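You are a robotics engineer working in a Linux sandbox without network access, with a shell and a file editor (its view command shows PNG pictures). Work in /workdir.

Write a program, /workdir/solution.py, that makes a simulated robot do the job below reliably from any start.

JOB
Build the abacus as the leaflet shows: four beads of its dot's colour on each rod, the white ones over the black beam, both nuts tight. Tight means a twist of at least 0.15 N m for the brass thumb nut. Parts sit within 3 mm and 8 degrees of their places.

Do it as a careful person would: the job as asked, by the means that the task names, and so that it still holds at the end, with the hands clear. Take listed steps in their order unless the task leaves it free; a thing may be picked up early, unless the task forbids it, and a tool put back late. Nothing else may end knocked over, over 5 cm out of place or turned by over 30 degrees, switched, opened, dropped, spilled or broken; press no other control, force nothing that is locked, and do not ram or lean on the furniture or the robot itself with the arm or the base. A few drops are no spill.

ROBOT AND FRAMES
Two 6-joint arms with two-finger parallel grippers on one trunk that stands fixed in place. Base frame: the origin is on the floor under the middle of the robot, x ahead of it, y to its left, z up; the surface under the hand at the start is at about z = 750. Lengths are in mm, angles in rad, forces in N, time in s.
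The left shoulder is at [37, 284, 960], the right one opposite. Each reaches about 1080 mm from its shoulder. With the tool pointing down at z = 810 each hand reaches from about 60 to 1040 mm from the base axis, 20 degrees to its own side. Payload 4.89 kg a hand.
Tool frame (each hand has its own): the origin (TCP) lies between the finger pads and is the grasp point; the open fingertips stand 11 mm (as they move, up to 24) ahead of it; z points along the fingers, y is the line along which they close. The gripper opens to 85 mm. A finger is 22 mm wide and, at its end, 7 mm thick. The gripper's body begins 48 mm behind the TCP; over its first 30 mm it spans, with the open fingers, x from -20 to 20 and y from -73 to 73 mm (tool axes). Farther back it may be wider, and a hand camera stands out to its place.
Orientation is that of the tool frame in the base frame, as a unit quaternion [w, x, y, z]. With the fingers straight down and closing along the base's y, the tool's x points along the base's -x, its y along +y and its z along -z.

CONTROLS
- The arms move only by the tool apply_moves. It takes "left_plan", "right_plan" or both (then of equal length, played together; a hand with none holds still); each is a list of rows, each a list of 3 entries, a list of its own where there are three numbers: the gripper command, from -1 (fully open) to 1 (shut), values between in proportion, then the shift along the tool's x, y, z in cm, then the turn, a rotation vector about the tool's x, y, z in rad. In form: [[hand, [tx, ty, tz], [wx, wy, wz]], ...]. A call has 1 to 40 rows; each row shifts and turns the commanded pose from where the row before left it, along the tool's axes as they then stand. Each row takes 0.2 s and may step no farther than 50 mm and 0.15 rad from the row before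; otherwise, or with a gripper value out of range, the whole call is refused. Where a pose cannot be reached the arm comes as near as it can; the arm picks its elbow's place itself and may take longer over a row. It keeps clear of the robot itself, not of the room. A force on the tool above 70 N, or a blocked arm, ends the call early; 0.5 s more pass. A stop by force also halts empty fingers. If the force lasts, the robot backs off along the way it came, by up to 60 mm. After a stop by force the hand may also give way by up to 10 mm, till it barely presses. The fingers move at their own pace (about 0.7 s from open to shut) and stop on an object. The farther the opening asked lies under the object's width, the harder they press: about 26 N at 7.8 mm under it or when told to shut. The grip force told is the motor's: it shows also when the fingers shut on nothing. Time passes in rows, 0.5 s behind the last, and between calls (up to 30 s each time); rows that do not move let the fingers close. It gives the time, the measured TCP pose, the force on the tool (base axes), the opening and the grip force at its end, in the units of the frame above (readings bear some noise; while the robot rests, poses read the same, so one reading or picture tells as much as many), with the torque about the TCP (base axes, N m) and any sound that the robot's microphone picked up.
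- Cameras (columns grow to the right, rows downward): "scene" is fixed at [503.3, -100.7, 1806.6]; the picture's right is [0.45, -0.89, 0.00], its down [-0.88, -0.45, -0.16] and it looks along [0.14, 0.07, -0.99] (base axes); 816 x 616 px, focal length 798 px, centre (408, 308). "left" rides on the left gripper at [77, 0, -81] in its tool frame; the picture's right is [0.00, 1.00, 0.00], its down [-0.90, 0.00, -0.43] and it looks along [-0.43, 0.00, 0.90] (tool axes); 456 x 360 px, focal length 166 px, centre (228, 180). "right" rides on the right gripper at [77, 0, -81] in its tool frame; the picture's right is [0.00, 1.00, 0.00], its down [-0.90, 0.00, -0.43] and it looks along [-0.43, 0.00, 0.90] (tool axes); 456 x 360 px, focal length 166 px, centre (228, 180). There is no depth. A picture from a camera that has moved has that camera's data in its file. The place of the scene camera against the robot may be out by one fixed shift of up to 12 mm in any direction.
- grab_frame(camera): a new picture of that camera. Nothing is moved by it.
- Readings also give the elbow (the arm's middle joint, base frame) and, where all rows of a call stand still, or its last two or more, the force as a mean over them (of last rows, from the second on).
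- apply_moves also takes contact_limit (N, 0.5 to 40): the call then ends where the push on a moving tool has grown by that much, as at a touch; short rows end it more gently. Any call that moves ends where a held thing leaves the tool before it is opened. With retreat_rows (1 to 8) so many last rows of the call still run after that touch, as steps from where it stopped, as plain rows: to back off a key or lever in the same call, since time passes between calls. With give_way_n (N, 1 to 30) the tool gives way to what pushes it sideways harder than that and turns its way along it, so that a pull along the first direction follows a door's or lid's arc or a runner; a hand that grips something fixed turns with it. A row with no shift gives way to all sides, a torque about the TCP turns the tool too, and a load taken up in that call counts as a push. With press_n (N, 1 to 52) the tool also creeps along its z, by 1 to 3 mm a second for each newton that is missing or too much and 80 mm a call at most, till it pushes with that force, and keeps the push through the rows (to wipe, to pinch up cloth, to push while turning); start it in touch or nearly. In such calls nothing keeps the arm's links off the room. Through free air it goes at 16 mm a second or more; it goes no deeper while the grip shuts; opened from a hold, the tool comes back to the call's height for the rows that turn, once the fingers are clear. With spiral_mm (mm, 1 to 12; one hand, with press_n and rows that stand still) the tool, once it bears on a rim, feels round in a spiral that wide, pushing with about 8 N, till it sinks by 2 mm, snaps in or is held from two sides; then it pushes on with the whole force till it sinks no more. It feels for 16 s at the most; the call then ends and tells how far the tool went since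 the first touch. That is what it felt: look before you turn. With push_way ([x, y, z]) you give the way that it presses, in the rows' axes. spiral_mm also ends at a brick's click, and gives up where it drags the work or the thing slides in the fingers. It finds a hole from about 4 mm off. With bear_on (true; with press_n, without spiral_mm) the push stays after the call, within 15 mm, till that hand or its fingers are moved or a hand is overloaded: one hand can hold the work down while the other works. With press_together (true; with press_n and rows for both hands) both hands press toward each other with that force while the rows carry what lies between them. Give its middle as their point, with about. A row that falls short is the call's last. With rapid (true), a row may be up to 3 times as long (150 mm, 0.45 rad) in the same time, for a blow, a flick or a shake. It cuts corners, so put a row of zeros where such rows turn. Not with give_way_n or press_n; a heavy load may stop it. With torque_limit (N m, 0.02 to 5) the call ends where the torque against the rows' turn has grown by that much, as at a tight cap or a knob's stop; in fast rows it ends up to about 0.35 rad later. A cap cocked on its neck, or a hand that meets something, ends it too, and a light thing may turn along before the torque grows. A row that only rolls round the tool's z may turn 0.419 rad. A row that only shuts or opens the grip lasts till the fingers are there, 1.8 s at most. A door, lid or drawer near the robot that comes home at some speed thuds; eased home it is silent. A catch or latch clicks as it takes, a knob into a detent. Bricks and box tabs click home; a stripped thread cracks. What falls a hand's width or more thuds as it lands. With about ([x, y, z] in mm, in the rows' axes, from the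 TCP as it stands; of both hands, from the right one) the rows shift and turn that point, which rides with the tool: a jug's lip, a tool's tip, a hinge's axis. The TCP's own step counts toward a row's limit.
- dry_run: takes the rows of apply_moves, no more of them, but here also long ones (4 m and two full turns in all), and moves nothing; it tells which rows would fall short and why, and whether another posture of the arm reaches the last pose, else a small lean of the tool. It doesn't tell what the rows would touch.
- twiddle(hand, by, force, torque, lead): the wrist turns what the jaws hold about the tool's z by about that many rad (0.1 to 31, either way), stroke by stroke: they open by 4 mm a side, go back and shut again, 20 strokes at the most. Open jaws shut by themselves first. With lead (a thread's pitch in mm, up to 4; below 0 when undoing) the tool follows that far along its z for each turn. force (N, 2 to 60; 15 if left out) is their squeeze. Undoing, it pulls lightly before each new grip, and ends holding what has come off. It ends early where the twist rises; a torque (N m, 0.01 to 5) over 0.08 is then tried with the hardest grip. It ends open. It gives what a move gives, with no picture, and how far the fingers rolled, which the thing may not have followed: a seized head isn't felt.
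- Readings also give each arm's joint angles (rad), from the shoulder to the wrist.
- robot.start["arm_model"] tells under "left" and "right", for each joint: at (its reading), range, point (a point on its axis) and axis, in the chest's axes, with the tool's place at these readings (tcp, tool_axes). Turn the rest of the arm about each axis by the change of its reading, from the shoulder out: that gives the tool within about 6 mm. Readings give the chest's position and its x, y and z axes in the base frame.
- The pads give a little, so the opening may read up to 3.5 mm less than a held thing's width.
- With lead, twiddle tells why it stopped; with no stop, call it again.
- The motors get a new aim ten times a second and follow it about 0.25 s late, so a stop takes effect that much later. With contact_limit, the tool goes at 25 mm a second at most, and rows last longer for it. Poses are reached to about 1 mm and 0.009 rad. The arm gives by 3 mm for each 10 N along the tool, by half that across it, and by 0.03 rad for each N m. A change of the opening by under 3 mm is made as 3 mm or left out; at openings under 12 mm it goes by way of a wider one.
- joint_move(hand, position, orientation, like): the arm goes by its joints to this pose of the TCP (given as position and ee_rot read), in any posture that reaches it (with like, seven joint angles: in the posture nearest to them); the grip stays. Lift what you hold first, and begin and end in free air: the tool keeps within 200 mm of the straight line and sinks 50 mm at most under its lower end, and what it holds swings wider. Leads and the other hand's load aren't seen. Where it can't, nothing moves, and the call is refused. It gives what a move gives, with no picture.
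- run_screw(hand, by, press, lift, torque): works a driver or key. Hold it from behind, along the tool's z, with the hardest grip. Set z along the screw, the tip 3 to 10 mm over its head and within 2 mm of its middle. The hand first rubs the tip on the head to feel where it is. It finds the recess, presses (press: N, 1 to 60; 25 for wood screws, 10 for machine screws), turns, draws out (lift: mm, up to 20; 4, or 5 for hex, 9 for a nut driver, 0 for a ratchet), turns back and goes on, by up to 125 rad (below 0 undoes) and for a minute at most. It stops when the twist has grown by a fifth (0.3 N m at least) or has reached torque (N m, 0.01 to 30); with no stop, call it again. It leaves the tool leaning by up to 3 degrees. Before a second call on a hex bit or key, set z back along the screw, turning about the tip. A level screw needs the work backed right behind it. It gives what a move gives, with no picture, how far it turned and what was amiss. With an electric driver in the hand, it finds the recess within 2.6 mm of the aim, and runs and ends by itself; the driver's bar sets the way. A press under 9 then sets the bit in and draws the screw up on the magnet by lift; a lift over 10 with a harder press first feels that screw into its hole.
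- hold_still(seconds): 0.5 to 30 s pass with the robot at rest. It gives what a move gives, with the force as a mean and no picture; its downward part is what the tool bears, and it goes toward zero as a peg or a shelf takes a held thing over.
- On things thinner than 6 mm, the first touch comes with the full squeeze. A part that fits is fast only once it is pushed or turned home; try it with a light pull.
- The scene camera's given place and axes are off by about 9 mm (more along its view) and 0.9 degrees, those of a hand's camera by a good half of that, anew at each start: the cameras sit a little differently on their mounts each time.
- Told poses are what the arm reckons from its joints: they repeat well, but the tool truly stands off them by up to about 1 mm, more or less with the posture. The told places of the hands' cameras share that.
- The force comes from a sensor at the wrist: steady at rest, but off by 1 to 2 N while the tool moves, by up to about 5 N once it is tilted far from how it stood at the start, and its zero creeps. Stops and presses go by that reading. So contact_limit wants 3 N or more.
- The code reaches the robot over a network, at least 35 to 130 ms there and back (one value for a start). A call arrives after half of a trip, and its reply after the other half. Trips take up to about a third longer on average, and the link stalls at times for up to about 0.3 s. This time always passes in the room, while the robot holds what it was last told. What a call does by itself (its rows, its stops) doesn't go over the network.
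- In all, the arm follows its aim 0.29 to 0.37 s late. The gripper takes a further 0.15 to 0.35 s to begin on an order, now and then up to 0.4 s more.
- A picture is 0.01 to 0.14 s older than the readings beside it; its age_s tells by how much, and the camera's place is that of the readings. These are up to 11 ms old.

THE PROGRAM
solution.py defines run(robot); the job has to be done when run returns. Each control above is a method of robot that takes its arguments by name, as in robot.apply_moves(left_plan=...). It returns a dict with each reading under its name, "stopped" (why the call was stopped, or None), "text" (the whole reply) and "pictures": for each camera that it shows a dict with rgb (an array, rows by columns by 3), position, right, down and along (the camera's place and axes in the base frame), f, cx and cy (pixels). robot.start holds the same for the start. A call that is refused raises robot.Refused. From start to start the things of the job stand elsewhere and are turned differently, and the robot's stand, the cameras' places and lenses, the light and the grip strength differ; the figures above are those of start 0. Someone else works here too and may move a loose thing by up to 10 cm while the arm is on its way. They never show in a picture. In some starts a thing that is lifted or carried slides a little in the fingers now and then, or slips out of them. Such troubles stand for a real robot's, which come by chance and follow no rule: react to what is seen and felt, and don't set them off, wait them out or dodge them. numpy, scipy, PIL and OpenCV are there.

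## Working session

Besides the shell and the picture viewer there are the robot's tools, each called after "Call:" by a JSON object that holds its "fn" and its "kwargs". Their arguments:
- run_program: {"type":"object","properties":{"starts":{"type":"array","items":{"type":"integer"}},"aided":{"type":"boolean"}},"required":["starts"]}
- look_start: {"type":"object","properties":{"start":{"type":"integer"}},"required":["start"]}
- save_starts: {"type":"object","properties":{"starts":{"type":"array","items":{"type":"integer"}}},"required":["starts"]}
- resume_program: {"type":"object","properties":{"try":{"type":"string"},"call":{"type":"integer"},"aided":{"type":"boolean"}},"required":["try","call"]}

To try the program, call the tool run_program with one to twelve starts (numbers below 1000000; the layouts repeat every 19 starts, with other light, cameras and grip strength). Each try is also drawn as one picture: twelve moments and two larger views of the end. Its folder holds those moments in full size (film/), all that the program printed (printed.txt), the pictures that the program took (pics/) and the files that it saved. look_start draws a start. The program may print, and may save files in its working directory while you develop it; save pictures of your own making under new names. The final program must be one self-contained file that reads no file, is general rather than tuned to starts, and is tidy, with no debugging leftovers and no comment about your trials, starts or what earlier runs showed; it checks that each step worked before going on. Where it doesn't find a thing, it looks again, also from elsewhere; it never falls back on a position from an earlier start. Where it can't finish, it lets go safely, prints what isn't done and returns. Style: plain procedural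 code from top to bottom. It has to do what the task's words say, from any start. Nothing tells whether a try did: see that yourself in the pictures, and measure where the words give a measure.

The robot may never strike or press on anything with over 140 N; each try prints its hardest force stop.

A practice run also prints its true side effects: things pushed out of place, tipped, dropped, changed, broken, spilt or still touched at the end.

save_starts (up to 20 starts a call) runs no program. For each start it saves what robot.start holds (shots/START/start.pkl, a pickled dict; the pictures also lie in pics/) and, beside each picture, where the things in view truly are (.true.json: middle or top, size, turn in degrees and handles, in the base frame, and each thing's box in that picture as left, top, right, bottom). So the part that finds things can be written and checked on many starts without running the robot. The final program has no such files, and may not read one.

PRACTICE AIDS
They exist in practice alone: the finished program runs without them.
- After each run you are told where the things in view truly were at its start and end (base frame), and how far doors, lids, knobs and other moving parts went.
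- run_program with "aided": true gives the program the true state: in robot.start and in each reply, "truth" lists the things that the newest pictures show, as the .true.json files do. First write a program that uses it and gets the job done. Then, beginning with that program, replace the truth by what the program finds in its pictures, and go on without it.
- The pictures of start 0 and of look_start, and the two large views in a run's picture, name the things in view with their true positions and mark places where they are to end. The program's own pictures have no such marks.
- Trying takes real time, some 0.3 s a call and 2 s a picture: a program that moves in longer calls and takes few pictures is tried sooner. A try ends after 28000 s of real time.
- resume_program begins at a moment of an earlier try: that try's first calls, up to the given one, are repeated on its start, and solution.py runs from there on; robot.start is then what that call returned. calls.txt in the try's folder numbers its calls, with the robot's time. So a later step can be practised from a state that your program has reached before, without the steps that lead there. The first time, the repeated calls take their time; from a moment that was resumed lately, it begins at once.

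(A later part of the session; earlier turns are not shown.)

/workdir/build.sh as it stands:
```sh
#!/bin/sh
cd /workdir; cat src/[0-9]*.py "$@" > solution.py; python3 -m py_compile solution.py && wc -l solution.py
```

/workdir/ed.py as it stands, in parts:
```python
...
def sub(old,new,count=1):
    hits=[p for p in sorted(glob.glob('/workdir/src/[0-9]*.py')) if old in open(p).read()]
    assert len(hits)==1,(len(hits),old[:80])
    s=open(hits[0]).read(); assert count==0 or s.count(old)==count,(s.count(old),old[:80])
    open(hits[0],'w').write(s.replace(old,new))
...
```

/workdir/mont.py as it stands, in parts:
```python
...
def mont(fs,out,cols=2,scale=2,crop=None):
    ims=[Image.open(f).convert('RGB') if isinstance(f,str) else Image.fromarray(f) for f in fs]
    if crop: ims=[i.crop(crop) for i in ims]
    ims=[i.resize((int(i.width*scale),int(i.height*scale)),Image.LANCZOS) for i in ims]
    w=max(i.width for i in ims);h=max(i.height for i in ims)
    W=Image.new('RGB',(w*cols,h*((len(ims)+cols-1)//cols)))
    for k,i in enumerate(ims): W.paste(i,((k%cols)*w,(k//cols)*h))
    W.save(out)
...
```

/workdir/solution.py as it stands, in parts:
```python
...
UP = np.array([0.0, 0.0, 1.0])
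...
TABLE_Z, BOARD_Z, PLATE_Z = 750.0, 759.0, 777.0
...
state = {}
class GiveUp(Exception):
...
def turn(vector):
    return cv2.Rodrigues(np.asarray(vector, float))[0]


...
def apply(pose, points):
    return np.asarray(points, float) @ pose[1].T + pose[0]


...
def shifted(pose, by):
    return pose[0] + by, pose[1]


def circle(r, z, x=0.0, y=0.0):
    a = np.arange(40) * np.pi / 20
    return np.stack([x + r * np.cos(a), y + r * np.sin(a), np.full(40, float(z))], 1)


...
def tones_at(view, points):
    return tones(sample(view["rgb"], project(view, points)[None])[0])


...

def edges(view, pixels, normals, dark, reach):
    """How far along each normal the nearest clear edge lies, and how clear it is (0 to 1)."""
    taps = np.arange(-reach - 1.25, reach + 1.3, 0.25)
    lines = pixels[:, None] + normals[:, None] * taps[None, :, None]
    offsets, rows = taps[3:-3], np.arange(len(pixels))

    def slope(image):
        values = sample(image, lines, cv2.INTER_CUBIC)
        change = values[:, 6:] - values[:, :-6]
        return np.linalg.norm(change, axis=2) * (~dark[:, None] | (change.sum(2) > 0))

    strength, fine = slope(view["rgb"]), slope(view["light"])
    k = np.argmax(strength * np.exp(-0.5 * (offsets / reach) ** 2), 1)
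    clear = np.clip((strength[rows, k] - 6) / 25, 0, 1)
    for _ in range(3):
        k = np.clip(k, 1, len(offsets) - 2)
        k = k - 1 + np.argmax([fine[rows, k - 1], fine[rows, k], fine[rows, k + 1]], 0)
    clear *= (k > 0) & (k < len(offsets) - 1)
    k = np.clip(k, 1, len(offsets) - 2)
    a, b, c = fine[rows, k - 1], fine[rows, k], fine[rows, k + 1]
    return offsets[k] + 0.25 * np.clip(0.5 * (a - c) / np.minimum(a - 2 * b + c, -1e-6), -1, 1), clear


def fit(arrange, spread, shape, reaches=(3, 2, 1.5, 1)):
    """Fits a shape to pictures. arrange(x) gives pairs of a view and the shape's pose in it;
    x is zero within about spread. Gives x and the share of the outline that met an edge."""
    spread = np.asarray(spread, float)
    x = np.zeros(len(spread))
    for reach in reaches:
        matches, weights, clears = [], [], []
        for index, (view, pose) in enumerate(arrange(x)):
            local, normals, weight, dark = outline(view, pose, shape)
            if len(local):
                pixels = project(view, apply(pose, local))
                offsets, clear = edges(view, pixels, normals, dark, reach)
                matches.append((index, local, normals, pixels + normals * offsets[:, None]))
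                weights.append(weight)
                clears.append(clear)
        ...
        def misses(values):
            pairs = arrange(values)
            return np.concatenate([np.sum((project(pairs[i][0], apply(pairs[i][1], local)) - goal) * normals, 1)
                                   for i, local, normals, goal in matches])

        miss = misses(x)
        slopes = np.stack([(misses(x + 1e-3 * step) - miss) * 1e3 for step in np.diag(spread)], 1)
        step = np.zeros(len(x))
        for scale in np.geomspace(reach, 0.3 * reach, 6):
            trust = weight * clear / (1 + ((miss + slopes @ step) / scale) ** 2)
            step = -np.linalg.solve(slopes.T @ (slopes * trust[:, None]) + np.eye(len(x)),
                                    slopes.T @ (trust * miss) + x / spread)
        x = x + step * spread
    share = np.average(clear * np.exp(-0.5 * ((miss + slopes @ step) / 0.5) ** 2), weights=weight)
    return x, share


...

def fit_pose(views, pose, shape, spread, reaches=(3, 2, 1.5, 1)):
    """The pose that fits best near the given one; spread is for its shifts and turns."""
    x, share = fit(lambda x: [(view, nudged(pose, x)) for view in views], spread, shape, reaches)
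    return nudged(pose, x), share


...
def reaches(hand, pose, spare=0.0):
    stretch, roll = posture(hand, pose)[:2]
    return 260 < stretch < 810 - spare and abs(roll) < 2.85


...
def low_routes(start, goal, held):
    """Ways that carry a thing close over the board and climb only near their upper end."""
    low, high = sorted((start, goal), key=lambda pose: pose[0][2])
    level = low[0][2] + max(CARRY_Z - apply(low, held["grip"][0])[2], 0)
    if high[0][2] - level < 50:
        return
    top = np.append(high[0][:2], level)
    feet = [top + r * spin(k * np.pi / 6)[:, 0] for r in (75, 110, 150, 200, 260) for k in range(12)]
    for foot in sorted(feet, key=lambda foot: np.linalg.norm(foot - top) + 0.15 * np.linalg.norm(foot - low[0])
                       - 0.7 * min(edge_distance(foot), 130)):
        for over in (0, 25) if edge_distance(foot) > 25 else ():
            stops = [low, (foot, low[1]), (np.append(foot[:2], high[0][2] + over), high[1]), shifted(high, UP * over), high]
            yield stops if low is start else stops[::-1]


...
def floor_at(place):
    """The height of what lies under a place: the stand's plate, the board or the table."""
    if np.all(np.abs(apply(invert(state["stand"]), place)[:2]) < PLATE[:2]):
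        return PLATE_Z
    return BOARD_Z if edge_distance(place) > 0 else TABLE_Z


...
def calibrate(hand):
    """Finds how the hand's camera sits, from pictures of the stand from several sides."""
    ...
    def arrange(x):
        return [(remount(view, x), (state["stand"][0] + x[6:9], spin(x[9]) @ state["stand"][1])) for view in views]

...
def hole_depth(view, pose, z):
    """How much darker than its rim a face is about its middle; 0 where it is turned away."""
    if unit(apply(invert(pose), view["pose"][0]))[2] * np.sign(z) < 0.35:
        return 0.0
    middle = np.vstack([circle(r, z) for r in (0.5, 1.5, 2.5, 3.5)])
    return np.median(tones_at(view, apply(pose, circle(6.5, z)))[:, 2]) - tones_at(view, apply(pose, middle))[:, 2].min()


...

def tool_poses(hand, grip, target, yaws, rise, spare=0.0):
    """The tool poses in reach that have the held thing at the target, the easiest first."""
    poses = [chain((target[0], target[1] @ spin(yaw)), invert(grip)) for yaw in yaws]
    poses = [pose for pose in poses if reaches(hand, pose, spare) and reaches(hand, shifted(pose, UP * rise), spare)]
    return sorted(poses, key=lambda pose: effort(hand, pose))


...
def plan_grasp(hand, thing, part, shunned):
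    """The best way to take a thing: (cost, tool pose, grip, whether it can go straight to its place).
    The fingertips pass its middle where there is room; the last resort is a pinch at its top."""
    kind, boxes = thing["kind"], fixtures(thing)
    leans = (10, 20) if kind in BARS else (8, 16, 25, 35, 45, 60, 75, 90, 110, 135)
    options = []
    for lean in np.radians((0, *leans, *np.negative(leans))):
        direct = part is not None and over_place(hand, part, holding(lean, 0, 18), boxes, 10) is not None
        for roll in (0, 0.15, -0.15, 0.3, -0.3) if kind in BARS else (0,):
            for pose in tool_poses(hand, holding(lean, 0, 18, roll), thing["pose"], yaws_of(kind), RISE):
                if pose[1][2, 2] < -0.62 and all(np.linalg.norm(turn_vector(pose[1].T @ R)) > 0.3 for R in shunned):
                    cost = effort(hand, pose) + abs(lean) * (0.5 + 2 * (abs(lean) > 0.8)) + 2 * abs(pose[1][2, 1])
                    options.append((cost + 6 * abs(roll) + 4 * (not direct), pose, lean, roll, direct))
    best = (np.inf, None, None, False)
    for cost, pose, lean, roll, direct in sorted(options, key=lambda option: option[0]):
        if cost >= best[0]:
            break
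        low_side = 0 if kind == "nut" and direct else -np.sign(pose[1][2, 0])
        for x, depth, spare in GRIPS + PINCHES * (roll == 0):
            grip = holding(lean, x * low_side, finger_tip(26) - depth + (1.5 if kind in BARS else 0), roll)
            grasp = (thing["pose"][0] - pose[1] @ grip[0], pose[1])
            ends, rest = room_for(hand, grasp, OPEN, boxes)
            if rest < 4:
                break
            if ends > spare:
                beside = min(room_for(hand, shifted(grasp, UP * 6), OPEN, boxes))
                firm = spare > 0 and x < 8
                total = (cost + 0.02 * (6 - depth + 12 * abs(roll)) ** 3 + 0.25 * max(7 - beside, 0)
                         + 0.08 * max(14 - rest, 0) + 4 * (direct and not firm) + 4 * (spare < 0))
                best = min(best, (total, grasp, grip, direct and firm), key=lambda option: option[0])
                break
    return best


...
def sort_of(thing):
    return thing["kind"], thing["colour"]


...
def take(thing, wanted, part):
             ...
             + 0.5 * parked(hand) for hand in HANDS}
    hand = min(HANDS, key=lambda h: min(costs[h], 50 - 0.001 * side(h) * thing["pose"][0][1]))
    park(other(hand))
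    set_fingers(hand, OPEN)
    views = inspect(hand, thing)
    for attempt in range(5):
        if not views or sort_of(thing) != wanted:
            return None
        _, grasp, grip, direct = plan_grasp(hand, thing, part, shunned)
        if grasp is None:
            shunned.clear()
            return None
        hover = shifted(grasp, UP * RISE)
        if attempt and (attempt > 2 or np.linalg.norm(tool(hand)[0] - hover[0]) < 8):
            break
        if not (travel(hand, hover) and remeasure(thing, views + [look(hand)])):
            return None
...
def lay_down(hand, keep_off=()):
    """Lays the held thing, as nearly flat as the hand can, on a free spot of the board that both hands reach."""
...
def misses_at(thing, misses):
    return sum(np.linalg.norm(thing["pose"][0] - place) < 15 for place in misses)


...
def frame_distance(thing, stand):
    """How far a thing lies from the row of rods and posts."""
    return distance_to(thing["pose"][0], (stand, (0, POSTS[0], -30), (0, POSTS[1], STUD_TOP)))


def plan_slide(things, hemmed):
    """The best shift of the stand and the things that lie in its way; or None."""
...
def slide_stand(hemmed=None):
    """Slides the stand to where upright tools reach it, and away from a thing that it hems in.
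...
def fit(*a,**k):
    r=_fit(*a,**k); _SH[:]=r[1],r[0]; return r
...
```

```bash
cd /workdir; cat src/70_build.py; cat devwrap.py; cat mkresume.py
```

```text
# ---------------------------------------------------------------- fitting the parts

def sits(view, part):
    """Whether the picture shows a part at its place on the stand."""
    kind, y, z = part
    screens = [box for box in fitted_boxes() if box[0][0][2] > state["stand"][0][2] + z + 4]
    view, goal = dict(view, screens=view["screens"] + screens), place_on_stand(y, z)
    tilt = 0.03 if kind in BARS else 0.01
    pose, share = fit_pose([view], goal, SHAPES[kind], (0.6, 0.6, 2, tilt, tilt, 0.005), (2, 1.5, 1))
    ends = np.array([[0, -POSTS[1], 0], [0, POSTS[1], 0]]) * (kind in BARS)
    return share > 0.3 and np.abs(apply(pose, ends) - apply(goal, ends)).max() < 2.2


def check(hand, part):
    """Looks at the stand from its front, and if need be from elsewhere, for a part in its place."""
    state["fitted"].append(part)
    for yaw, lean in ((0, 0.6), (0.5, 0.4), (-0.5, 0.4)):
        view = view_from(hand, place_on_stand(part[1] / 2, part[2] / 2 + 20)[0], 230, yaw, lean)
        if view and track_stand([view]) and sits(view, part):
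            return True
    state["fitted"].remove(part)
    return False


def lined_up(hand, part):
    """The tool pose, next to the present one, in which the held part is exactly over its place."""
    kind, y, _ = part
    grip, target = state["held"][hand]["grip"], place_on_stand(y, HOVER[kind])
    now = chain(tool(hand), grip)[1]
    if kind in BARS:
        R = target[1] @ spin(np.pi * (now[:, 1] @ target[1][:, 1] < 0)) @ grip[1].T
    else:
        R = swing(-tool(hand)[1][:, 2] if kind == "nut" else now[:, 2], UP) @ tool(hand)[1]
    return target[0] - R @ grip[0], R


def aim(hand, part):
    """Brings the held part over its place, measuring it and the stand; tells whether it is there."""
    kind, y, _ = part
    for attempt in range(4):
        pose = over_place(hand, part, state["held"][hand]["grip"], obstacles(hand))
        if pose is None:
            return False
        before, views = place_on_stand(y, 0)[0], []
        for x in (-45, 45) if kind in BARS else (0,):
            goal = shifted(pose, state["stand"][1] @ (x, 0, 6 + 10 * attempt))
            if reaches(hand, goal) and travel(hand, goal):
                views.append(look(hand))
            if not holds(hand):
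                return False
        if not views or not measure_grip(hand, views[-1]):
            continue
        if not track_stand(views):
            view = view_from(hand, before, 300, 0.5 * (-1) ** attempt, 0.3)
            if not holds(hand) or not (view and track_stand([view])):
                return False
            continue
        exact = lined_up(hand, part)
        if (np.linalg.norm(place_on_stand(y, 0)[0] - before) < 10 and reaches(hand, exact, -4)
                and np.linalg.norm(turn_vector(pose[1].T @ exact[1])) < 0.15):
            return True
    return False


def line_up(hand, part, off):
    """Sets the held part exactly over its place, or off it by so much along the stand's x and y."""
    pose = shifted(lined_up(hand, part), state["stand"][1] @ (*off, 0))
    middle = state["held"][hand]["grip"][0]
    glide(hand, shifted(pose, UP * 3), 15)
    settle(hand, pose)
    shift_to(hand, apply(pose, middle) - tool(hand)[1] @ middle)


def thread(hand, part):
    """Lowers the held bead or bar onto its rod or posts and lets it slide home."""
    kind = part[0]
    for off in ((0, 0), (0, 0), (1.3, 0), (-1.3, 0), (0, 1.2), (0, -1.2)):
        if not (holds(hand) and aim(hand, part)):
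            return
        line_up(hand, part, off)
        start = tool(hand)[0]
        if feel_down(hand, start - UP * 12, 1.5, 3.0) < 1.5:
            feel_down(hand, start - UP * (HOVER[kind] - RELEASE[kind]), 2.0 if kind in BARS else 3.0)
        if start[2] - tool(hand)[0][2] > ENGAGED[kind]:
            rise(hand, bool(state["now"]["stopped"]))
            let_go(hand)
            shift_to(hand, start + UP * 15, 15)
            return
        shift_to(hand, start, 5)


def post_grasp(hand, y, boxes):
    """The best pose in which a hand holds a post from the front, low down; or None."""
    best = (np.inf, None)
    for z, lean, yaw in itertools.product((30, 40, 50), np.radians((45, 55)), np.radians(np.arange(-60, 61, 15))):
        R = leaning(yaw, lean)
        pose = (place_on_stand(y, z)[0] - 14 * R[:, 2], R)
        back = shifted(pose, 45 * unit(R[:, 0] * (1, 1, 0)) + UP * 10)
        if reaches(hand, pose, 10) and reaches(hand, back):
            room = min(min(room_for(hand, p, POST_OPEN, boxes)) for p in [back] + between(hand, back, pose, 16))
            cost = 0.3 * abs(yaw) - min(room, 5) + max(posture(hand, pose)[0] - 780, 0) / 30
            if room > 1.5 and cost < best[0]:
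                best = (cost, (back, pose))
    return best[1]


def hold_post(hand, y):
    """Grips a post; gives the pose to draw back to afterwards, or None."""
    set_fingers(hand, POST_OPEN)
    for attempt in range(3):
        way = post_grasp(hand, y, obstacles(hand))
        if way is None or not travel(hand, way[0]):
            return None
        before = place_on_stand(y, 0)[0]
        if not track_stand([look(hand)]):
            view = view_from(hand, state["stand"][0], 250, 0, 0.6)
            if not (view and track_stand([view])):
                continue
            travel(hand, way[0])
        moved = place_on_stand(y, 0)[0] - before
        if np.linalg.norm(moved) > 5:
            continue
        settle(hand, shifted(way[0], moved))
        if feel_down(hand, way[1][0] + moved, 4.0) < 3:
            set_fingers(hand, 0)
            if 11 < gap(hand) < 19:
                return way[0][0] - way[1][0]
        leave_post(hand, way[0][0] - tool(hand)[0])
    return None


def leave_post(hand, back):
    set_fingers(hand, POST_OPEN)
    shift_to(hand, tool(hand)[0] + back, 10)


def in_reach(stand, spare):
    """Whether the bars and both nuts can be fitted with upright tools to a stand at this pose."""
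    def upright_at(hand, y, more):
        return reaches(hand, (apply(stand, (0, y, HOVER["nut"] + 33)), DOWN), spare + more)

    return all(upright_at(hand_beside(y), y, 10) for y in POSTS) and upright_at("right", 0, 0)


def misses_at(thing, misses):
    return sum(np.linalg.norm(thing["pose"][0] - place) < 15 for place in misses)


def can_take(thing, stand):
    """Whether a hand could grasp a thing if the stand stood at this pose."""
    actual, state["stand"] = state["stand"], stand
    feasible = any(plan_grasp(hand, thing, None, [])[1] is not None for hand in HANDS)
    state["stand"] = actual
    return feasible


def frame_distance(thing, stand):
    """How far a thing lies from the row of rods and posts."""
    return distance_to(thing["pose"][0], (stand, (0, POSTS[0], -30), (0, POSTS[1], STUD_TOP)))


def plan_slide(things, hemmed):
    """The best shift of the stand and the things that lie in its way; or None."""
    plate = box_points((-PLATE[0], -PLATE[1], -PLATE[2] + 3), (PLATE[0], PLATE[1], 0), 10)
    options = []
    for shift in itertools.product(range(0, -211, -15), range(-105, 106, 15), (0,)):
        shift = np.array(shift, float)
        stand = shifted(state["stand"], shift)
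        if not in_reach(stand, 12) or min(map(edge_distance, apply(stand, corners(-np.array(PLATE), PLATE)))) < 5:
            continue
        swept = np.vstack([apply(state["stand"], plate) + shift * t for t in np.arange(1, 7) / 6])
        if clearance(swept, [(state["board"], *rest) for rest in RESTS]) < 8:
            continue
        blocking = [thing for thing in things if clearance(swept, [thing_box(thing)]) < 10]
        cost = np.linalg.norm(shift) + sum(300 if thing["kind"] in BARS else 40 for thing in blocking)
        for thing in things:
            if thing["kind"] in BARS or thing["pose"][0][0] > stand[0][0]:
                cost += 2 * max((105 if thing["kind"] in BARS else 140) - frame_distance(thing, stand), 0)
        options.append((cost, shift, blocking))
    for _, shift, blocking in sorted(options, key=lambda option: option[0])[:60:1 if hemmed is None else 3]:
        if hemmed is None or can_take(hemmed, shifted(state["stand"], shift)):
            return shift, blocking
    return None


def slide_stand(hemmed=None):
    """Slides the stand to where upright tools reach it, and away from a thing that it hems in.
    What lies in its way is laid aside first. Tells whether the stand is then well placed."""
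    misses = []
    for attempt in range(16):
        if in_reach(state["stand"], 3) and (hemmed is None or can_take(hemmed, state["stand"])):
            return True
        plan = plan_slide([thing for thing in state["things"] if thing["sure"] - 0.15 * misses_at(thing, misses) > 0.4], hemmed)
        if plan is None:
            break
        shift, blocking = plan
        if blocking:
            hand = take(blocking[0], sort_of(blocking[0]), None)
            if hand:
                lay_down(hand, [(shifted(state["stand"], shift * t), (-150, -130, -20), (130, 130, 20)) for t in (0, 1)])
            else:
                misses.append(blocking[0]["pose"][0])
                survey()
            continue
        y = min(POSTS, key=lambda y: np.linalg.norm(place_on_stand(y, 0)[0] - state["roots"][hand_beside(y)])
                + 1000 * (post_grasp(hand_beside(y), y, fixtures()) is None))
        hand = hand_beside(y)
        park(other(hand))
        back = hold_post(hand, y)
        if back is not None:
            start = tool(hand)[0]
            feel_down(hand, start + shift, 4.0, 8.0)
            state["stand"] = shifted(state["stand"], (tool(hand)[0] - start) * (1, 1, 0))
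            leave_post(hand, back)
            view = view_from(hand, state["stand"][0], 250, 0, 0.6)
        if back is None or not (view and track_stand([view])):
            survey()
    return False


def aim_nut(hand, part):
    """As aim; the nut must also lie on the tool's axis, about which it will be turned."""
    return aim(hand, part) and abs(state["held"][hand]["grip"][0][0]) < 1.5


def turn_in(hand):
    """Turns the nut under a light push, as far as the wrist goes."""
    rows = int(np.clip((2.3 - posture(hand, tool(hand))[1]) / 0.1, 5, 16))
    play(hand, [(np.zeros(3), (0, 0, 0.1))] * rows, press_n=5)


def start_nut(hand, part):
    """Sets the held nut on its stud and turns it till the thread has taken it."""
    for off in ((0, 0), (0, 0), (1, 0), (-1, 0), (0, 1), (0, -1)):
        if not (holds(hand) and aim_nut(hand, part)):
            return False
        line_up(hand, part, off)
        start = tool(hand)
        feel_down(hand, start[0] - UP * (HOVER["nut"] - RELEASE["nut"]), 1.0, 3.0)
        turn_in(hand)
        if not holds(hand):
            return False
        if start[0][2] - tool(hand)[0][2] > ENGAGED["nut"]:
            return True
        glide(hand, (tool(hand)[0], start[1]))
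        shift_to(hand, start[0], 3)
    return False


def nut_on_stud(hand, part):
    """Where a nut is that stands on the stud, at whatever height; or None."""
    _, y, z = part
    view = view_from(hand, place_on_stand(y, z)[0], 190, 0, 0.6)
    for up in range(0, 13, 2) if view and track_stand([view]) else ():
        if sits(view, ("nut", y, z + up)):
            return place_on_stand(y, z + up)[0]
    return None


def grip_nut(hand, part):
    """Grips a nut that stands loose on its stud, and turns it in."""
    grip, place = holding(0, 0, 17), nut_on_stud(hand, part)
    pose = over_place(hand, part, grip, obstacles(hand))
    if place is None or pose is None or not travel(hand, shifted(pose, UP * 15)):
        return False
    settle(hand, shifted(pose, UP * 15))
    feel_down(hand, place - pose[1] @ grip[0], 2.0)
    state["held"][hand] = {"kind": "nut", "colour": None, "grip": grip}
    set_fingers(hand, 0)
    if holds(hand):
        turn_in(hand)
    return holds(hand)


def tighten(hand):
    """Turns the nut between the fingers till it is tight; tells whether it became so."""
    for _ in range(6):
        state["now"] = state["robot"].twiddle(hand=hand, by=12, force=15, torque=NUT_TORQUE, lead=1)
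        if "torque asked" in str(state["now"]["stopped"]):
            return True
    return False


def screw_on(hand, part, begin):
    """Screws a nut tight while the other hand holds the stand by the other post.
    begin brings the hand with the nut onto the thread."""
    back = hold_post(other(hand), -part[1])
    if back is None:
        return
    if begin(hand, part):
        if tighten(hand):
            state["tight"].add(part)
        let_go(hand)
        rise(hand, 35, 8)
    leave_post(other(hand), back)
    park(other(hand))


def finished(hand, part):
    """Whether a part that has left the hand sits in its place; a loose nut is tightened first."""
    if part[0] == "nut" and part not in state["tight"]:
        hand = hand_beside(part[1])
        park(other(hand))
        if nut_on_stud(hand, part) is not None:
            screw_on(hand, part, grip_nut)
    return (part[0] != "nut" or part in state["tight"]) and check(hand, part)


def add(part, colour=None):
    """Finds a loose part and fits it to the stand, trying again where something goes wrong."""
    kind, wanted, misses, released_by = part[0], (part[0], colour), [], None

    def promise(thing):
        if sort_of(thing) == wanted:
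            return min(thing["sure"], 0.9) - 0.15 * misses_at(thing, misses)
        if {sort_of(thing), wanted} == LOOK_ALIKE:
            return 0.65 - abs(thing["sure"] - 0.75) - 0.15 * misses_at(thing, misses)
        return 0.0

    def likely(thing):
        return promise(thing) > 0.57

    for attempt in range(24):
        if not any(map(likely, state["things"])):
            survey()
        if not any(map(likely, state["things"])) and attempt % 3 != 2:
            if released_by and finished(released_by, part):
                return
            search(likely)
        thing = max(state["things"], key=promise, default=None)
        if thing is None or promise(thing) < 0.2:
            continue
        hand = take(thing, wanted, part)
        if hand is None:
            misses.append(thing["pose"][0])
            if (sort_of(thing) == wanted and misses_at(thing, misses) == 2 and frame_distance(thing, state["stand"]) < 170
                    and floor_at(thing["pose"][0]) != PLATE_Z):
                slide_stand(thing)
            if not thing["shunned"]:
                survey()
            continue
        if state["held"][hand]["direct"] and kind != "nut":
            thread(hand, part)
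        elif state["held"][hand]["direct"] and aim_nut(hand, part):
            screw_on(hand, part, start_nut)
        if holds(hand):
            lay_down(hand)
            continue
        if finished(hand, part):
            return
        released_by = hand
        survey()
    raise GiveUp("the %s could not be fitted" % " ".join(filter(None, (colour, kind))))


def build():
    """The leaflet's steps in their order."""
    get_bearings()
    survey()
    for first in (0, 2):
        for y, colour in zip(RODS, state["colours"]):
            for level in (first, first + 1):
                add(("bead", y, 8.0 + 16 * level), colour)
    survey()
    if not slide_stand():
        raise GiveUp("the stand cannot be brought within reach")
    add(("beam", 0.0, SHOULDER + BAR[2]))
    for y in RODS:
        add(("bead", y, SHOULDER + 2 * BAR[2] + 8), "white")
    add(("top bar", 0.0, POST_TOP + BAR[2]))
    for y in POSTS:
        add(("nut", y, POST_TOP + 2 * BAR[2] + 10))


def withdraw(hand):
    """Sets down whatever the hand still has, and takes it clear."""
    try:
        if holds(hand):
            lay_down(hand)
    except GiveUp:
        feel_down(hand, np.append(tool(hand)[0][:2], TABLE_Z), 5.0)
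    if gap(hand) < POST_OPEN:
        let_go(hand)
    park(hand)


def run(robot):
    cameras = HANDS + ("scene",)
    state.update(robot=robot, now=robot.start, stand=None, board=None, colours=None, things=[], fitted=[], tight=set(),
                 held=dict.fromkeys(HANDS), opening=dict.fromkeys(HANDS, 85),
                 mounts={camera: np.zeros(6) for camera in cameras},
                 offsets={hand: np.zeros(3) for hand in HANDS}, discords={hand: [] for hand in HANDS},
                 trails={hand: [] for hand in HANDS},
                 roots={hand: np.add(robot.start["chest position"], robot.start["arm_model"][hand]["point"][0])
                        for hand in HANDS})
    try:
        build()
        print("The abacus is built and both nuts are tight.")
    except (GiveUp, robot.Refused) as why:
        print("Not done: %s. Parts fitted: %d of 19." % (why, len(state["fitted"])))
    for hand in HANDS:
        withdraw(hand)


# development only: logs each picture with the readings beside it, traces the steps
import pickle as _pk, time as _time, sys as _sys, os as _os
np.set_printoptions(suppress=True,precision=2,linewidth=200)
_N=[0,0]; _T0=_time.time(); _DEPTH=[0]
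def _note(*a):
    with open('trace.txt','a') as f: print('%6.0f c%d p%d'%(state['now']['time'],_N[1],_N[0]-1),' '*_DEPTH[0],*a,file=f)
def _snap(): return _pk.loads(_pk.dumps({k:x for k,x in state.items() if k not in('robot','now')}))
class _Proxy:
    def __init__(s,r): s._r=r; s.start=r.start; s.Refused=r.Refused
    def __getattr__(s,name):
        def call(**kw):
            h=kw.get('hand') or ('left' if 'left_plan' in kw else 'right'); goal=tool(h)
            r=getattr(s._r,name)(**kw); _N[1]+=1
            if name=='apply_moves' and not r['stopped'] and 'press_n' not in kw:
                for row in kw[h+'_plan']: goal=chain(goal,(np.array(row[1])*10,turn(row[2])))
                miss=np.array(r[h+'_position'])+state['offsets'][h]-goal[0]
                if np.linalg.norm(miss)>(2.5 if 'travel' not in _sys._getframe(3).f_code.co_name else 8): _note('! short',_sys._getframe(3).f_code.co_name,h,miss,'goal',goal[0],np.degrees(lean_and_yaw(h,goal)),'stretch %.0f roll %.2f'%posture(h,goal)[:2],r['text'][:0],r[h+'_wrist_force'])
            if name=='grab_frame':
                c=kw['camera']; d=dict(r['pictures'][c]); d['cam']=c; d['tag']=_sys._getframe(2).f_code.co_name+'<'+_sys._getframe(3).f_code.co_name
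                d['read']={k:x for k,x in state['now'].items() if k not in('pictures','arm_model','text','truth')}
                d['truth']=r.get('truth'); d['state']=_snap(); d['call']=_N[1]
                with open('log.pkl','ab') as f: _pk.dump(d,f)
                _N[0]+=1
            elif r.get('stopped') or r.get('heard') or name!='apply_moves' or 'press_n' in kw:
                h=kw.get('hand') or ('left' if 'left_plan' in kw else 'right')
                _note('!',name,_sys._getframe(3).f_code.co_name,str(r.get('stopped')).split('; the comm')[0].replace('the force on the tool changed by as much as was asked','touch'),r.get('heard'),r[h+'_position'],'F',r[h+'_wrist_force'],'M',r[h+'_wrist_torque'],'gap',r[h+'_finger_gap'],r.get('fingers rolled',''))
            return r
        return call
def _short(x):
    if isinstance(x,dict):
        if 'kind' in x: return '%s/%s@%s t%.0f s%.2f'%(x['kind'],x['colour'],np.round(x['pose'][0],1),np.degrees(angle_between(x['pose'][1][:,2],UP)),x['sure'])
        return 'view'
    if isinstance(x,(list,tuple)) and x and isinstance(x[0],dict): return '%dviews'%len(x)
    if isinstance(x,tuple) and len(x)==2 and isinstance(x[1],np.ndarray): return str(np.round(x[0],1))
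    if isinstance(x,float): return '%.2f'%x
    if callable(x): return ''
    return str(x)[:70].replace('\n','')
_SH=[0,None]
_fit=fit
def fit(*a,**k):
    r=_fit(*a,**k); _SH[:]=r[1],r[0]; return r
def _trace(name,enter=False,extra=None):
    f=globals()[name]
    def g(*a,**k):
        if enter: _note(name+'>',*map(_short,a))
        if name in('add','slide_stand'):
            with open('snaps.pkl','ab') as o: _pk.dump((_N[1],name,a,_snap()),o)
        _DEPTH[0]+=enter
        try: r=f(*a,**k)
        finally: _DEPTH[0]-=enter
        _note(name,'=',_short(r),extra(*a) if extra else '')
        return r
    globals()[name]=g
def _g(h):
    d=state['held'][h]
    return 'none' if d is None else '%s %s lean %.1f roll %.1f gap %.1f'%(h,d['grip'][0],np.degrees(lean_of(d['grip'])),np.degrees(np.arcsin(d['grip'][1][1,2])),gap(h))
_trace('add',True,lambda *a:'real %.0f'%(_time.time()-_T0))
_trace('take',True,lambda *a:' '.join(_g(h)+' R'+str(np.degrees(lean_and_yaw(h,tool(h))).round()) for h in HANDS if state['held'][h]))
for _n in('lay_down','slide_stand','hold_post','screw_on','search','start_nut','grip_nut'): _trace(_n,True)
_trace('nut_on_stud')
_travel=travel
def travel(h,g):
    r=_travel(h,g)
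    if not r: _note('travel FAILED',_sys._getframe(1).f_code.co_name,h,tool(h)[0],g[0])
    return r
_trace('survey',False,lambda:' '.join('%s%.2f'%((t['colour'] or t['kind'])[:2],t['sure']) for t in state['things']))
_trace('remeasure',False,lambda t,v:_short(t)+' last %.2f'%_SH[0])
_trace('measure_grip',False,lambda h,v:_g(h)+' sh %.2f'%_SH[0])
_trace('track_stand',False,lambda v:'%s %.4f sh %.2f'%(state['stand'][0],heading(state['stand'][1][:,0]),_SH[0]))
_trace('sits',False,lambda v,p:'sh %.2f %s'%(_SH[0],_SH[1][:3]))
_trace('line_up',False,lambda h,p,o:'err %s'%(apply(invert(place_on_stand(p[1],HOVER[p[0]])),chain(tool(h),state['held'][h]['grip'])[0])))
_trace('plan_grasp',False) if 0 else None
_trace('calibrate',False,lambda h:'%s %s'%(state['mounts'][h][:3],np.degrees(state['mounts'][h][3:])))
_run=run
def run(robot):
    _run(_Proxy(robot))
    print('real',round(_time.time()-_T0))
# usage: mkresume.py RUN CALL [RUN CALL ...] [hook.py] : solution.py that goes on from a snapshot
import sys,pickle,base64,subprocess,zlib
from t16 import snaps
a=[x for x in sys.argv[1:] if not x.endswith('.py')]; hooks=[x for x in sys.argv[1:] if x.endswith('.py')]
from dev import load
S=[]
for run,call in zip(a[::2],a[1::2]):
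    c,name,args,st=[s for s in snaps(run) if s[0]==int(call)][-1]
    t=[float(l.split()[0]) for l in open(f'runs/{run}/trace.txt') if l.split()[1]=='c'+call][-1]
    S.append((t,st)); print(run,call,t,name,args)
open('tmp/resume.py','w').write('''

import base64 as _b,zlib as _z
_S=_pk.loads(_z.decompress(_b.b64decode(%r)))
def run(robot):
    st=min(_S,key=lambda s:abs(s[0]-robot.start['time']))[1]
    state['trails']={h:[] for h in HANDS}; state.update(st); state.update(robot=_Proxy(robot),now=robot.start)
    G=globals(); add0,survey0=add,survey; live=[False]
    def add1(part,colour=None):
        if part in state['fitted']: return
        live[0]=True
        if '_hook' in G and _hook(part,colour): return
        add0(part,colour)
        if '_STOP' in G and _STOP(part): raise GiveUp('dev stop')
    G.update(add=add1,get_bearings=lambda:None,survey=lambda:live[0] and survey0())
    try: build(); print('built')
    except GiveUp as why: print(why)
    for hand in HANDS: withdraw(hand)
    print('real',round(_time.time()-_T0))
'''%base64.b64encode(zlib.compress(pickle.dumps(S))).decode())
subprocess.run(['./build.sh','devwrap.py','tmp/resume.py']+hooks)
```

```bash
cd /workdir; ls runs/018_start19 runs/018_start19/film; cat runs/018_start19/printed.txt | tail -5; cat anom.sh; cat mont.py
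```

```text
runs/018_start19:
calls.txt
film
film.png
log.pkl
pics
printed.txt
snaps.pkl
solution.py
trace.txt

runs/018_start19/film:
00_0s.png
01_37s.png
02_67s.png
03_127s.png
04_177s.png
05_251s.png
06_350s.png
07_471s.png
08_618s.png
09_825s.png
10_976s.png
11_1173s.png
The abacus is built and both nuts are tight.
real 3138
#!/bin/sh
# anom.sh prefix : what went other than straight
for d in runs/$1_*; do echo "== $d  $(grep -c 'torque asked' $d/trace.txt) tight"; grep "take = None\|lay_down>\|search>\|FAILED\|sits = False\|track_stand = False\|measure_grip = False\|remeasure = 0.00\|grip_nut\|! short\|left the\|slip\|thud\|hold_post = None\|start_nut = False" $d/trace.txt | grep -v "let_go None thud\|! short travel" | sed 's/apply_moves //; s/\/None//; s/  */ /g; s/\[ /[/g; s/ M \[.*\] gap/ gap/' | cut -c1-${2:-120} | awk '{k=$2 $4 $5 $6} k!=p{print} {p=k}'; done
import sys
from PIL import Image
def mont(fs,out,cols=2,scale=2,crop=None):
    ims=[Image.open(f).convert('RGB') if isinstance(f,str) else Image.fromarray(f) for f in fs]
    if crop: ims=[i.crop(crop) for i in ims]
    ims=[i.resize((int(i.width*scale),int(i.height*scale)),Image.LANCZOS) for i in ims]
    w=max(i.width for i in ims);h=max(i.height for i in ims)
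    W=Image.new('RGB',(w*cols,h*((len(ims)+cols-1)//cols)))
    for k,i in enumerate(ims): W.paste(i,((k%cols)*w,(k//cols)*h))
    W.save(out)
if __name__=='__main__':
    mont(sys.argv[4:],sys.argv[1],int(sys.argv[2]),float(sys.argv[3]))
```

```bash
cd /workdir; python3 - <<'E'
import glob
from mont import mont
fs=[]
for d in sorted(glob.glob('runs/018_*')):
    p=sorted(glob.glob(d+'/pics/*.png'))
    fs.append(p[-1])
print(fs)
mont(fs,'tmp/a.png',4,1.5,(70,30,390,270))
E
```

```text
['runs/018_start19/pics/607_left.png', 'runs/018_start20/pics/629_left.png', 'runs/018_start21/pics/668_left.png', 'runs/018_start22/pics/644_left.png', 'runs/018_start23/pics/684_left.png', 'runs/018_start24/pics/643_left.png', 'runs/018_start25/pics/575_left.png', 'runs/018_start26/pics/588_left.png', 'runs/018_start28/pics/644_left.png', 'runs/018_start30/pics/700_left.png', 'runs/018_start34/pics/759_left.png', 'runs/018_start37/pics/607_left.png']
```

View /workdir/tmp/a.png

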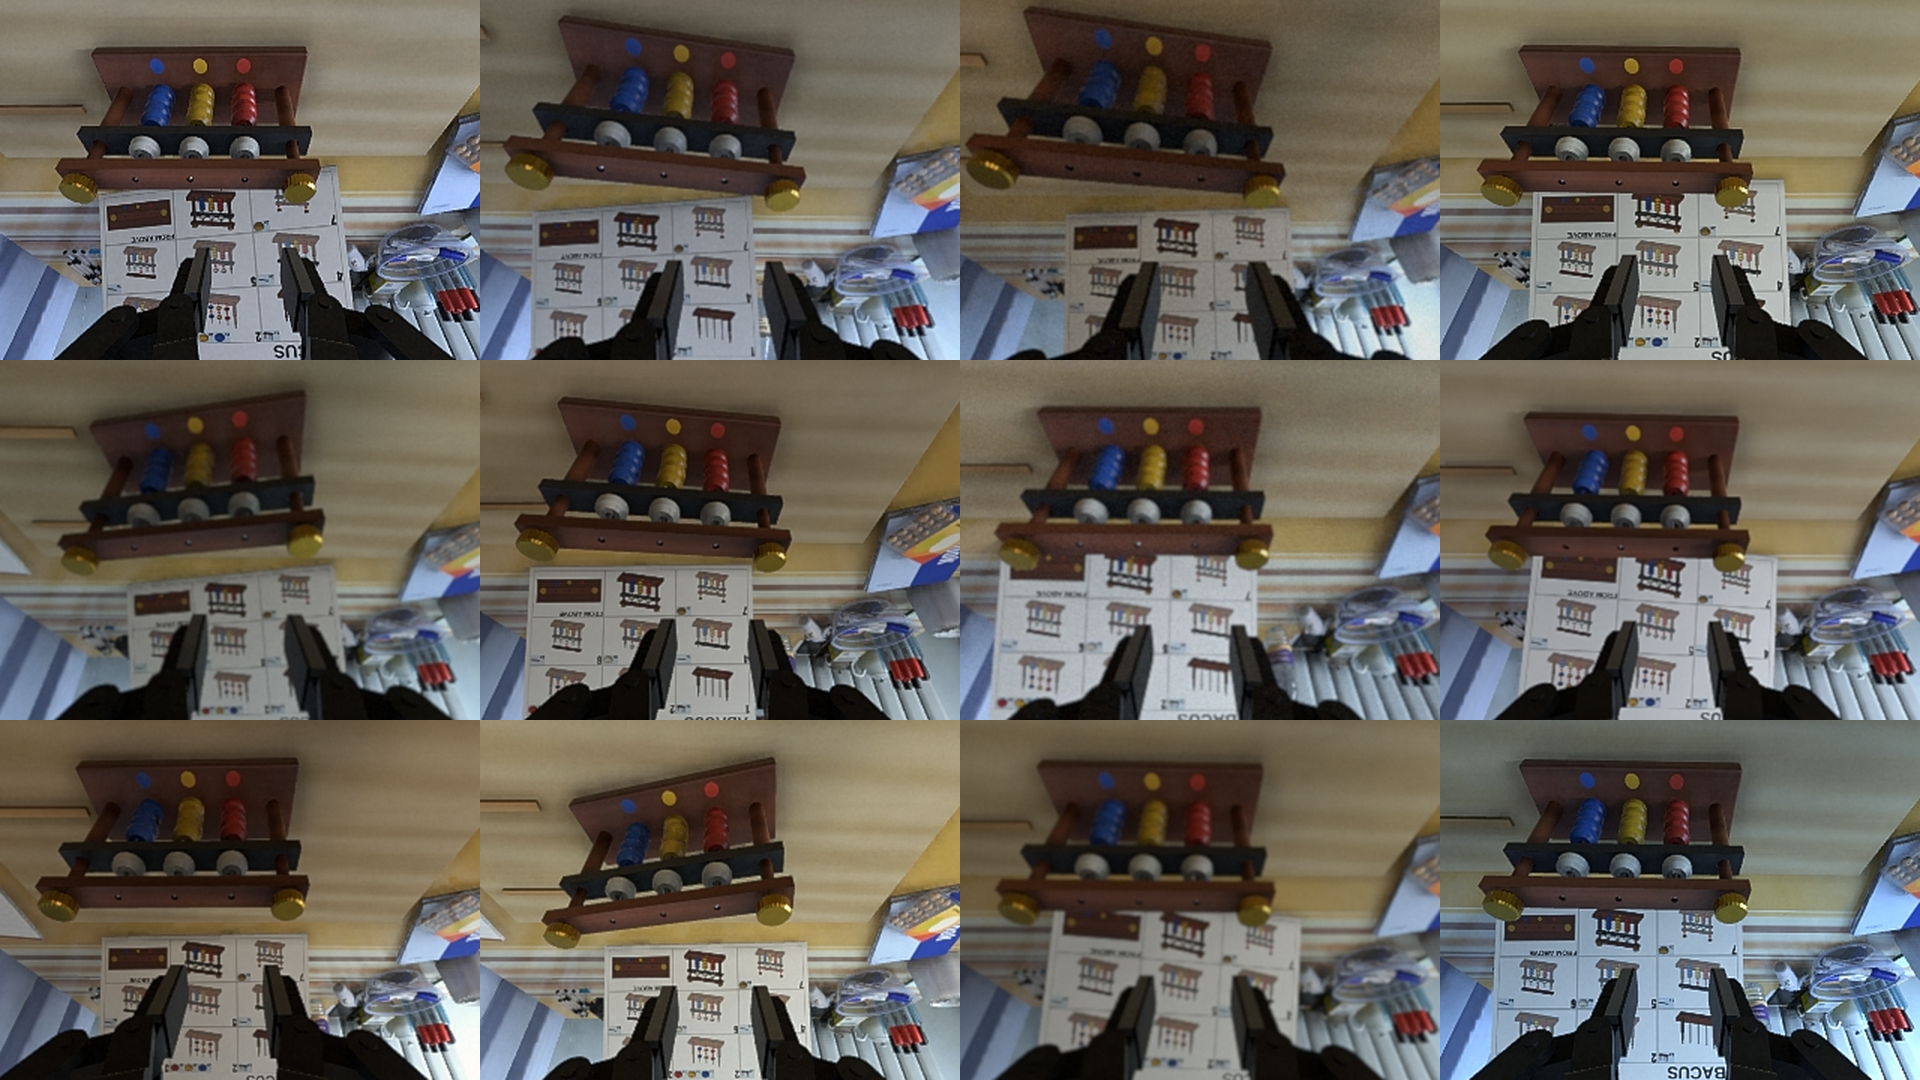

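```bash
cd /workdir; ./build.sh; awk 'length>120{print FILENAME":"FNR": "length}' src/*.py; python3 -m pyflakes solution.py 2>&1 | head; python3 - <<'E'
import ast,re,collections
s=open('solution.py').read(); t=ast.parse(s)
names=[n.name for n in t.body if isinstance(n,(ast.FunctionDef,ast.ClassDef))]
for n in t.body:
    if isinstance(n,ast.Assign):
        for x in ast.walk(n.targets[0]):
            if isinstance(x,ast.Name): names.append(x.id)
use=collections.Counter(x.id for x in ast.walk(t) if isinstance(x,ast.Name) and isinstance(x.ctx,ast.Load))
print('unused',[n for n in names if use[n]==0])
# unused locals/args
for f in ast.walk(t):
    if isinstance(f,ast.FunctionDef):
        st={x.id for x in ast.walk(f) if isinstance(x,ast.Name) and isinstance(x.ctx,ast.Store)}|{a.arg for a in f.args.args}
        ld={x.id for x in ast.walk(f) if isinstance(x,ast.Name) and isinstance(x.ctx,ast.Load)}
        u=st-ld-{'_'}
        if u: print(f.name,u)
        sh=st&set(names)
        if sh: print('shadow',f.name,sh)
print([ (f.name) for f in t.body if isinstance(f,ast.FunctionDef) and not ast.get_docstring(f)])
E
cat ed.py
```

```text
1748 solution.py
src/40_motion.py:185: 124
src/55_measure.py:26: 121
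src/70_build.py:193: 128
src/70_build.py:200: 121
src/70_build.py:336: 122
python3.13: No module named pyflakes
unused ['run']
shadow fit {'reaches'}
shadow fit_pose {'reaches'}
get_bearings {'attempt'}
shadow tool_poses {'rise'}
take {'grip'}
hold_post {'attempt'}
slide_stand {'attempt'}
['turn', 'turn_vector', 'spin', 'unit', 'wrap', 'heading', 'angle_between', 'apply', 'chain', 'invert', 'shifted', 'circle', 'lathe', 'corners', 'remount', 'project', 'in_frame', 'sample', 'seen', 'tones_at', 'ring', 'peaks', 'bead_shape', 'nut_shape', 'bar_shape', 'stand_shape', 'nudged', 'tool', 'gap', 'side', 'other', 'reaches', 'box_points', 'hand_points', 'distance_to', 'oriented', 'follow', 'glide', 'set_fingers', 'poses_along', 'rest_pose', 'parked', 'park', 'place_on_stand', 'fitted_boxes', 'thing_box', 'upright', 'colour_at', 'forget', 'lean_of', 'yaws_of', 'rise', 'let_go', 'sort_of', 'leave_post', 'misses_at', 'run']
import glob
def sub(old,new,count=1):
    hits=[p for p in sorted(glob.glob('/workdir/src/[0-9]*.py')) if old in open(p).read()]
    assert len(hits)==1,(len(hits),old[:80])
    s=open(hits[0]).read(); assert count==0 or s.count(old)==count,(s.count(old),old[:80])
    open(hits[0],'w').write(s.replace(old,new))
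def fn(name,new):
    "replaces a whole top-level function"
    import re
    for p in sorted(glob.glob('/workdir/src/[0-9]*.py')):
        s=open(p).read(); m=re.search(r'^def %s\(.*?(?=\n\n\n|\n\n\Z|\n\Z)'%name,s,re.S|re.M)
        if m:
            end=m.end()
            if not new.strip(): end=min(end+3,len(s))
            open(p,'w').write(s[:m.start()]+new.strip('\n')+s[end:]); return
    raise Exception(name)
```

```bash
cd /workdir; cp -r src src_v5; python3 - <<'E'
from ed import *
sub('''            stops = [low, (foot, low[1]), (np.append(foot[:2], high[0][2] + over), high[1]), shifted(high, UP * over), high]
''','''            crest = (np.append(foot[:2], high[0][2] + over), high[1])
            stops = [low, (foot, low[1]), crest, shifted(high, UP * over), high]
''')
sub('''    middle = np.vstack([circle(r, z) for r in (0.5, 1.5, 2.5, 3.5)])
    return np.median(tones_at(view, apply(pose, circle(6.5, z)))[:, 2]) - tones_at(view, apply(pose, middle))[:, 2].min()
''','''    middle = apply(pose, np.vstack([circle(r, z) for r in (0.5, 1.5, 2.5, 3.5)]))
    return np.median(tones_at(view, apply(pose, circle(6.5, z)))[:, 2]) - tones_at(view, middle)[:, 2].min()
''')
sub('''        plan = plan_slide([thing for thing in state["things"] if thing["sure"] - 0.15 * misses_at(thing, misses) > 0.4], hemmed)
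''','''        things = [thing for thing in state["things"] if thing["sure"] - 0.15 * misses_at(thing, misses) > 0.4]
        plan = plan_slide(things, hemmed)
''')
sub('''                lay_down(hand, [(shifted(state["stand"], shift * t), (-150, -130, -20), (130, 130, 20)) for t in (0, 1)])
''','''                ends = (state["stand"], shifted(state["stand"], shift))
                lay_down(hand, [(stand, (-150, -130, -20), (130, 130, 20)) for stand in ends])
''')
sub('''            if (sort_of(thing) == wanted and misses_at(thing, misses) == 2 and frame_distance(thing, state["stand"]) < 170
                    and floor_at(thing["pose"][0]) != PLATE_Z):
                slide_stand(thing)
''','''            beside_stand = frame_distance(thing, state["stand"]) < 170 and floor_at(thing["pose"][0]) != PLATE_Z
            if beside_stand and sort_of(thing) == wanted and misses_at(thing, misses) == 2:
                slide_stand(thing)
''')
sub('def fit(arrange, spread, shape, reaches=(3, 2, 1.5, 1)):','def fit(arrange, spread, shape, widths=(3, 2, 1.5, 1)):')
sub('''    """Fits a shape to pictures. arrange(x) gives pairs of a view and the shape's pose in it;
    x is zero within about spread. Gives x and the share of the outline that met an edge."""''','''    """Fits a shape to pictures. arrange(x) gives pairs of a view and the shape's pose in it; x is zero
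    within about spread, and edges are sought within each of the widths (pixels) in turn.
    Gives x and the share of the outline that met an edge."""''')
sub('    for reach in reaches:\n','    for width in widths:\n')
sub('edges(view, pixels, normals, dark, reach)\n','edges(view, pixels, normals, dark, width)\n')
sub('np.geomspace(reach, 0.3 * reach, 6)','np.geomspace(width, 0.3 * width, 6)')
sub('def edges(view, pixels, normals, dark, reach):','def edges(view, pixels, normals, dark, width):')
sub('np.arange(-reach - 1.25, reach + 1.3, 0.25)','np.arange(-width - 1.25, width + 1.3, 0.25)')
sub('(offsets / reach)','(offsets / width)')
sub('def fit_pose(views, pose, shape, spread, reaches=(3, 2, 1.5, 1)):','def fit_pose(views, pose, shape, spread, widths=(3, 2, 1.5, 1)):')
sub('for view in views], spread, shape, reaches)','for view in views], spread, shape, widths)')
sub('def tool_poses(hand, grip, target, yaws, rise, spare=0.0):','def tool_poses(hand, grip, target, yaws, lift, spare=0.0):')
sub('reaches(hand, shifted(pose, UP * rise), spare)]','reaches(hand, shifted(pose, UP * lift), spare)]')
sub('''        for attempt in range(3):
            taken = calibrate(hand)''','''        for _ in range(3):
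            taken = calibrate(hand)''')
sub('''    for attempt in range(3):
        way = post_grasp''','''    for _ in range(3):
        way = post_grasp''')
sub('    for attempt in range(16):\n','    for _ in range(16):\n')
sub('_, grasp, grip, direct = plan_grasp(hand, thing, part, shunned)','_, grasp, direct = plan_grasp(hand, thing, part, shunned)')
sub('(cost, tool pose, grip, whether it can go straight to its place)','(cost, tool pose, whether it can go straight to its place)')
sub('best = (np.inf, None, None, False)','best = (np.inf, None, False)')
sub('(total, grasp, grip, direct and firm)','(total, grasp, direct and firm)')
E
./build.sh; awk 'length>120{print FILENAME":"FNR": "length}' src/*.py; grep -n "reach\b" solution.py | head -40; grep -n "plan_grasp" t*.py | head
```

```text
1752 solution.py
205:    reach = int(125 / step)
206:    x, y = np.mgrid[-reach:reach + 1, -reach:reach + 1] * step
208:    cut = reach - int(np.abs(np.argwhere(kernel) - reach).max())
282:    reach = np.linalg.norm(np.array(high) - low) / 2 + BAR[1] + 30
283:    square = np.stack(np.meshgrid(*[np.arange(-reach, reach, step)] * 2, [0.0], indexing="ij"), -1)[:, :, 0]
1039:        for axis, reach in ((0, 12), (1, 48), (0, 3)):
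1040:            contrast, start = best_shift(views, start, shape, np.outer(np.arange(-reach, reach + 1), start[1][:, axis]))
1103:def forget(place, reach):
1104:    state["things"] = [thing for thing in state["things"] if np.linalg.norm(thing["pose"][0] - place) > reach]
1155:    """The tool poses in reach that have the held thing at the target, the easiest first."""
1317:    """Lays the held thing, as nearly flat as the hand can, on a free spot of the board that both hands reach."""
1485:def in_reach(stand, spare):
1517:        if not in_reach(stand, 12) or min(map(edge_distance, apply(stand, corners(-np.array(PLATE), PLATE)))) < 5:
1535:    """Slides the stand to where upright tools reach it, and away from a thing that it hems in.
1539:        if in_reach(state["stand"], 3) and (hemmed is None or can_take(hemmed, state["stand"])):
1716:        raise GiveUp("the stand cannot be brought within reach")
t15.py:6:    c,g,grip,direct=plan_grasp(h,th,('top bar',0,130.),[])
t16.py:15:    r=plan_grasp(h,th,part,[]); print(h,r[0],r[3], over_place(h,part,holding(0,0,18)) is not None)
t17.py:23:        t0=time.time(); P={h:plan_grasp(h,th,part,[]) for h in HANDS}; h=min(HANDS,key=lambda h:P[h][0]); t1=time.time()
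t18.py:9:    P={h:plan_grasp(h,th,part,[]) for h in HANDS}; h=min(HANDS,key=lambda h:P[h][0])
t19.py:20:            P={h:plan_grasp(h,th,part,[]) for h in HANDS}; h=min(HANDS,key=lambda h:P[h][0])
t20.py:13:        P={h:plan_grasp(h,th,part,[]) for h in HANDS}; h=min(HANDS,key=lambda h:P[h][0])
t25.py:5:    t=time.time(); r=plan_grasp(h,th,('top bar',0.,130.),[]); print(h,r[0],r[3],r[1] and (r[1][0],np.degrees(lean_and_yaw(h,r[1])),r[2][0]),time.time()-t)
t7.py:16:        c=[plan_grasp(h,th,('bead',0,8),[]) for h in HANDS]; b=min(c,key=lambda x:x[0])
```

```bash
cd /workdir; ./build.sh devwrap.py; rm -rf src_v5; cp -r src src_v5
```

```text
1831 solution.py
```

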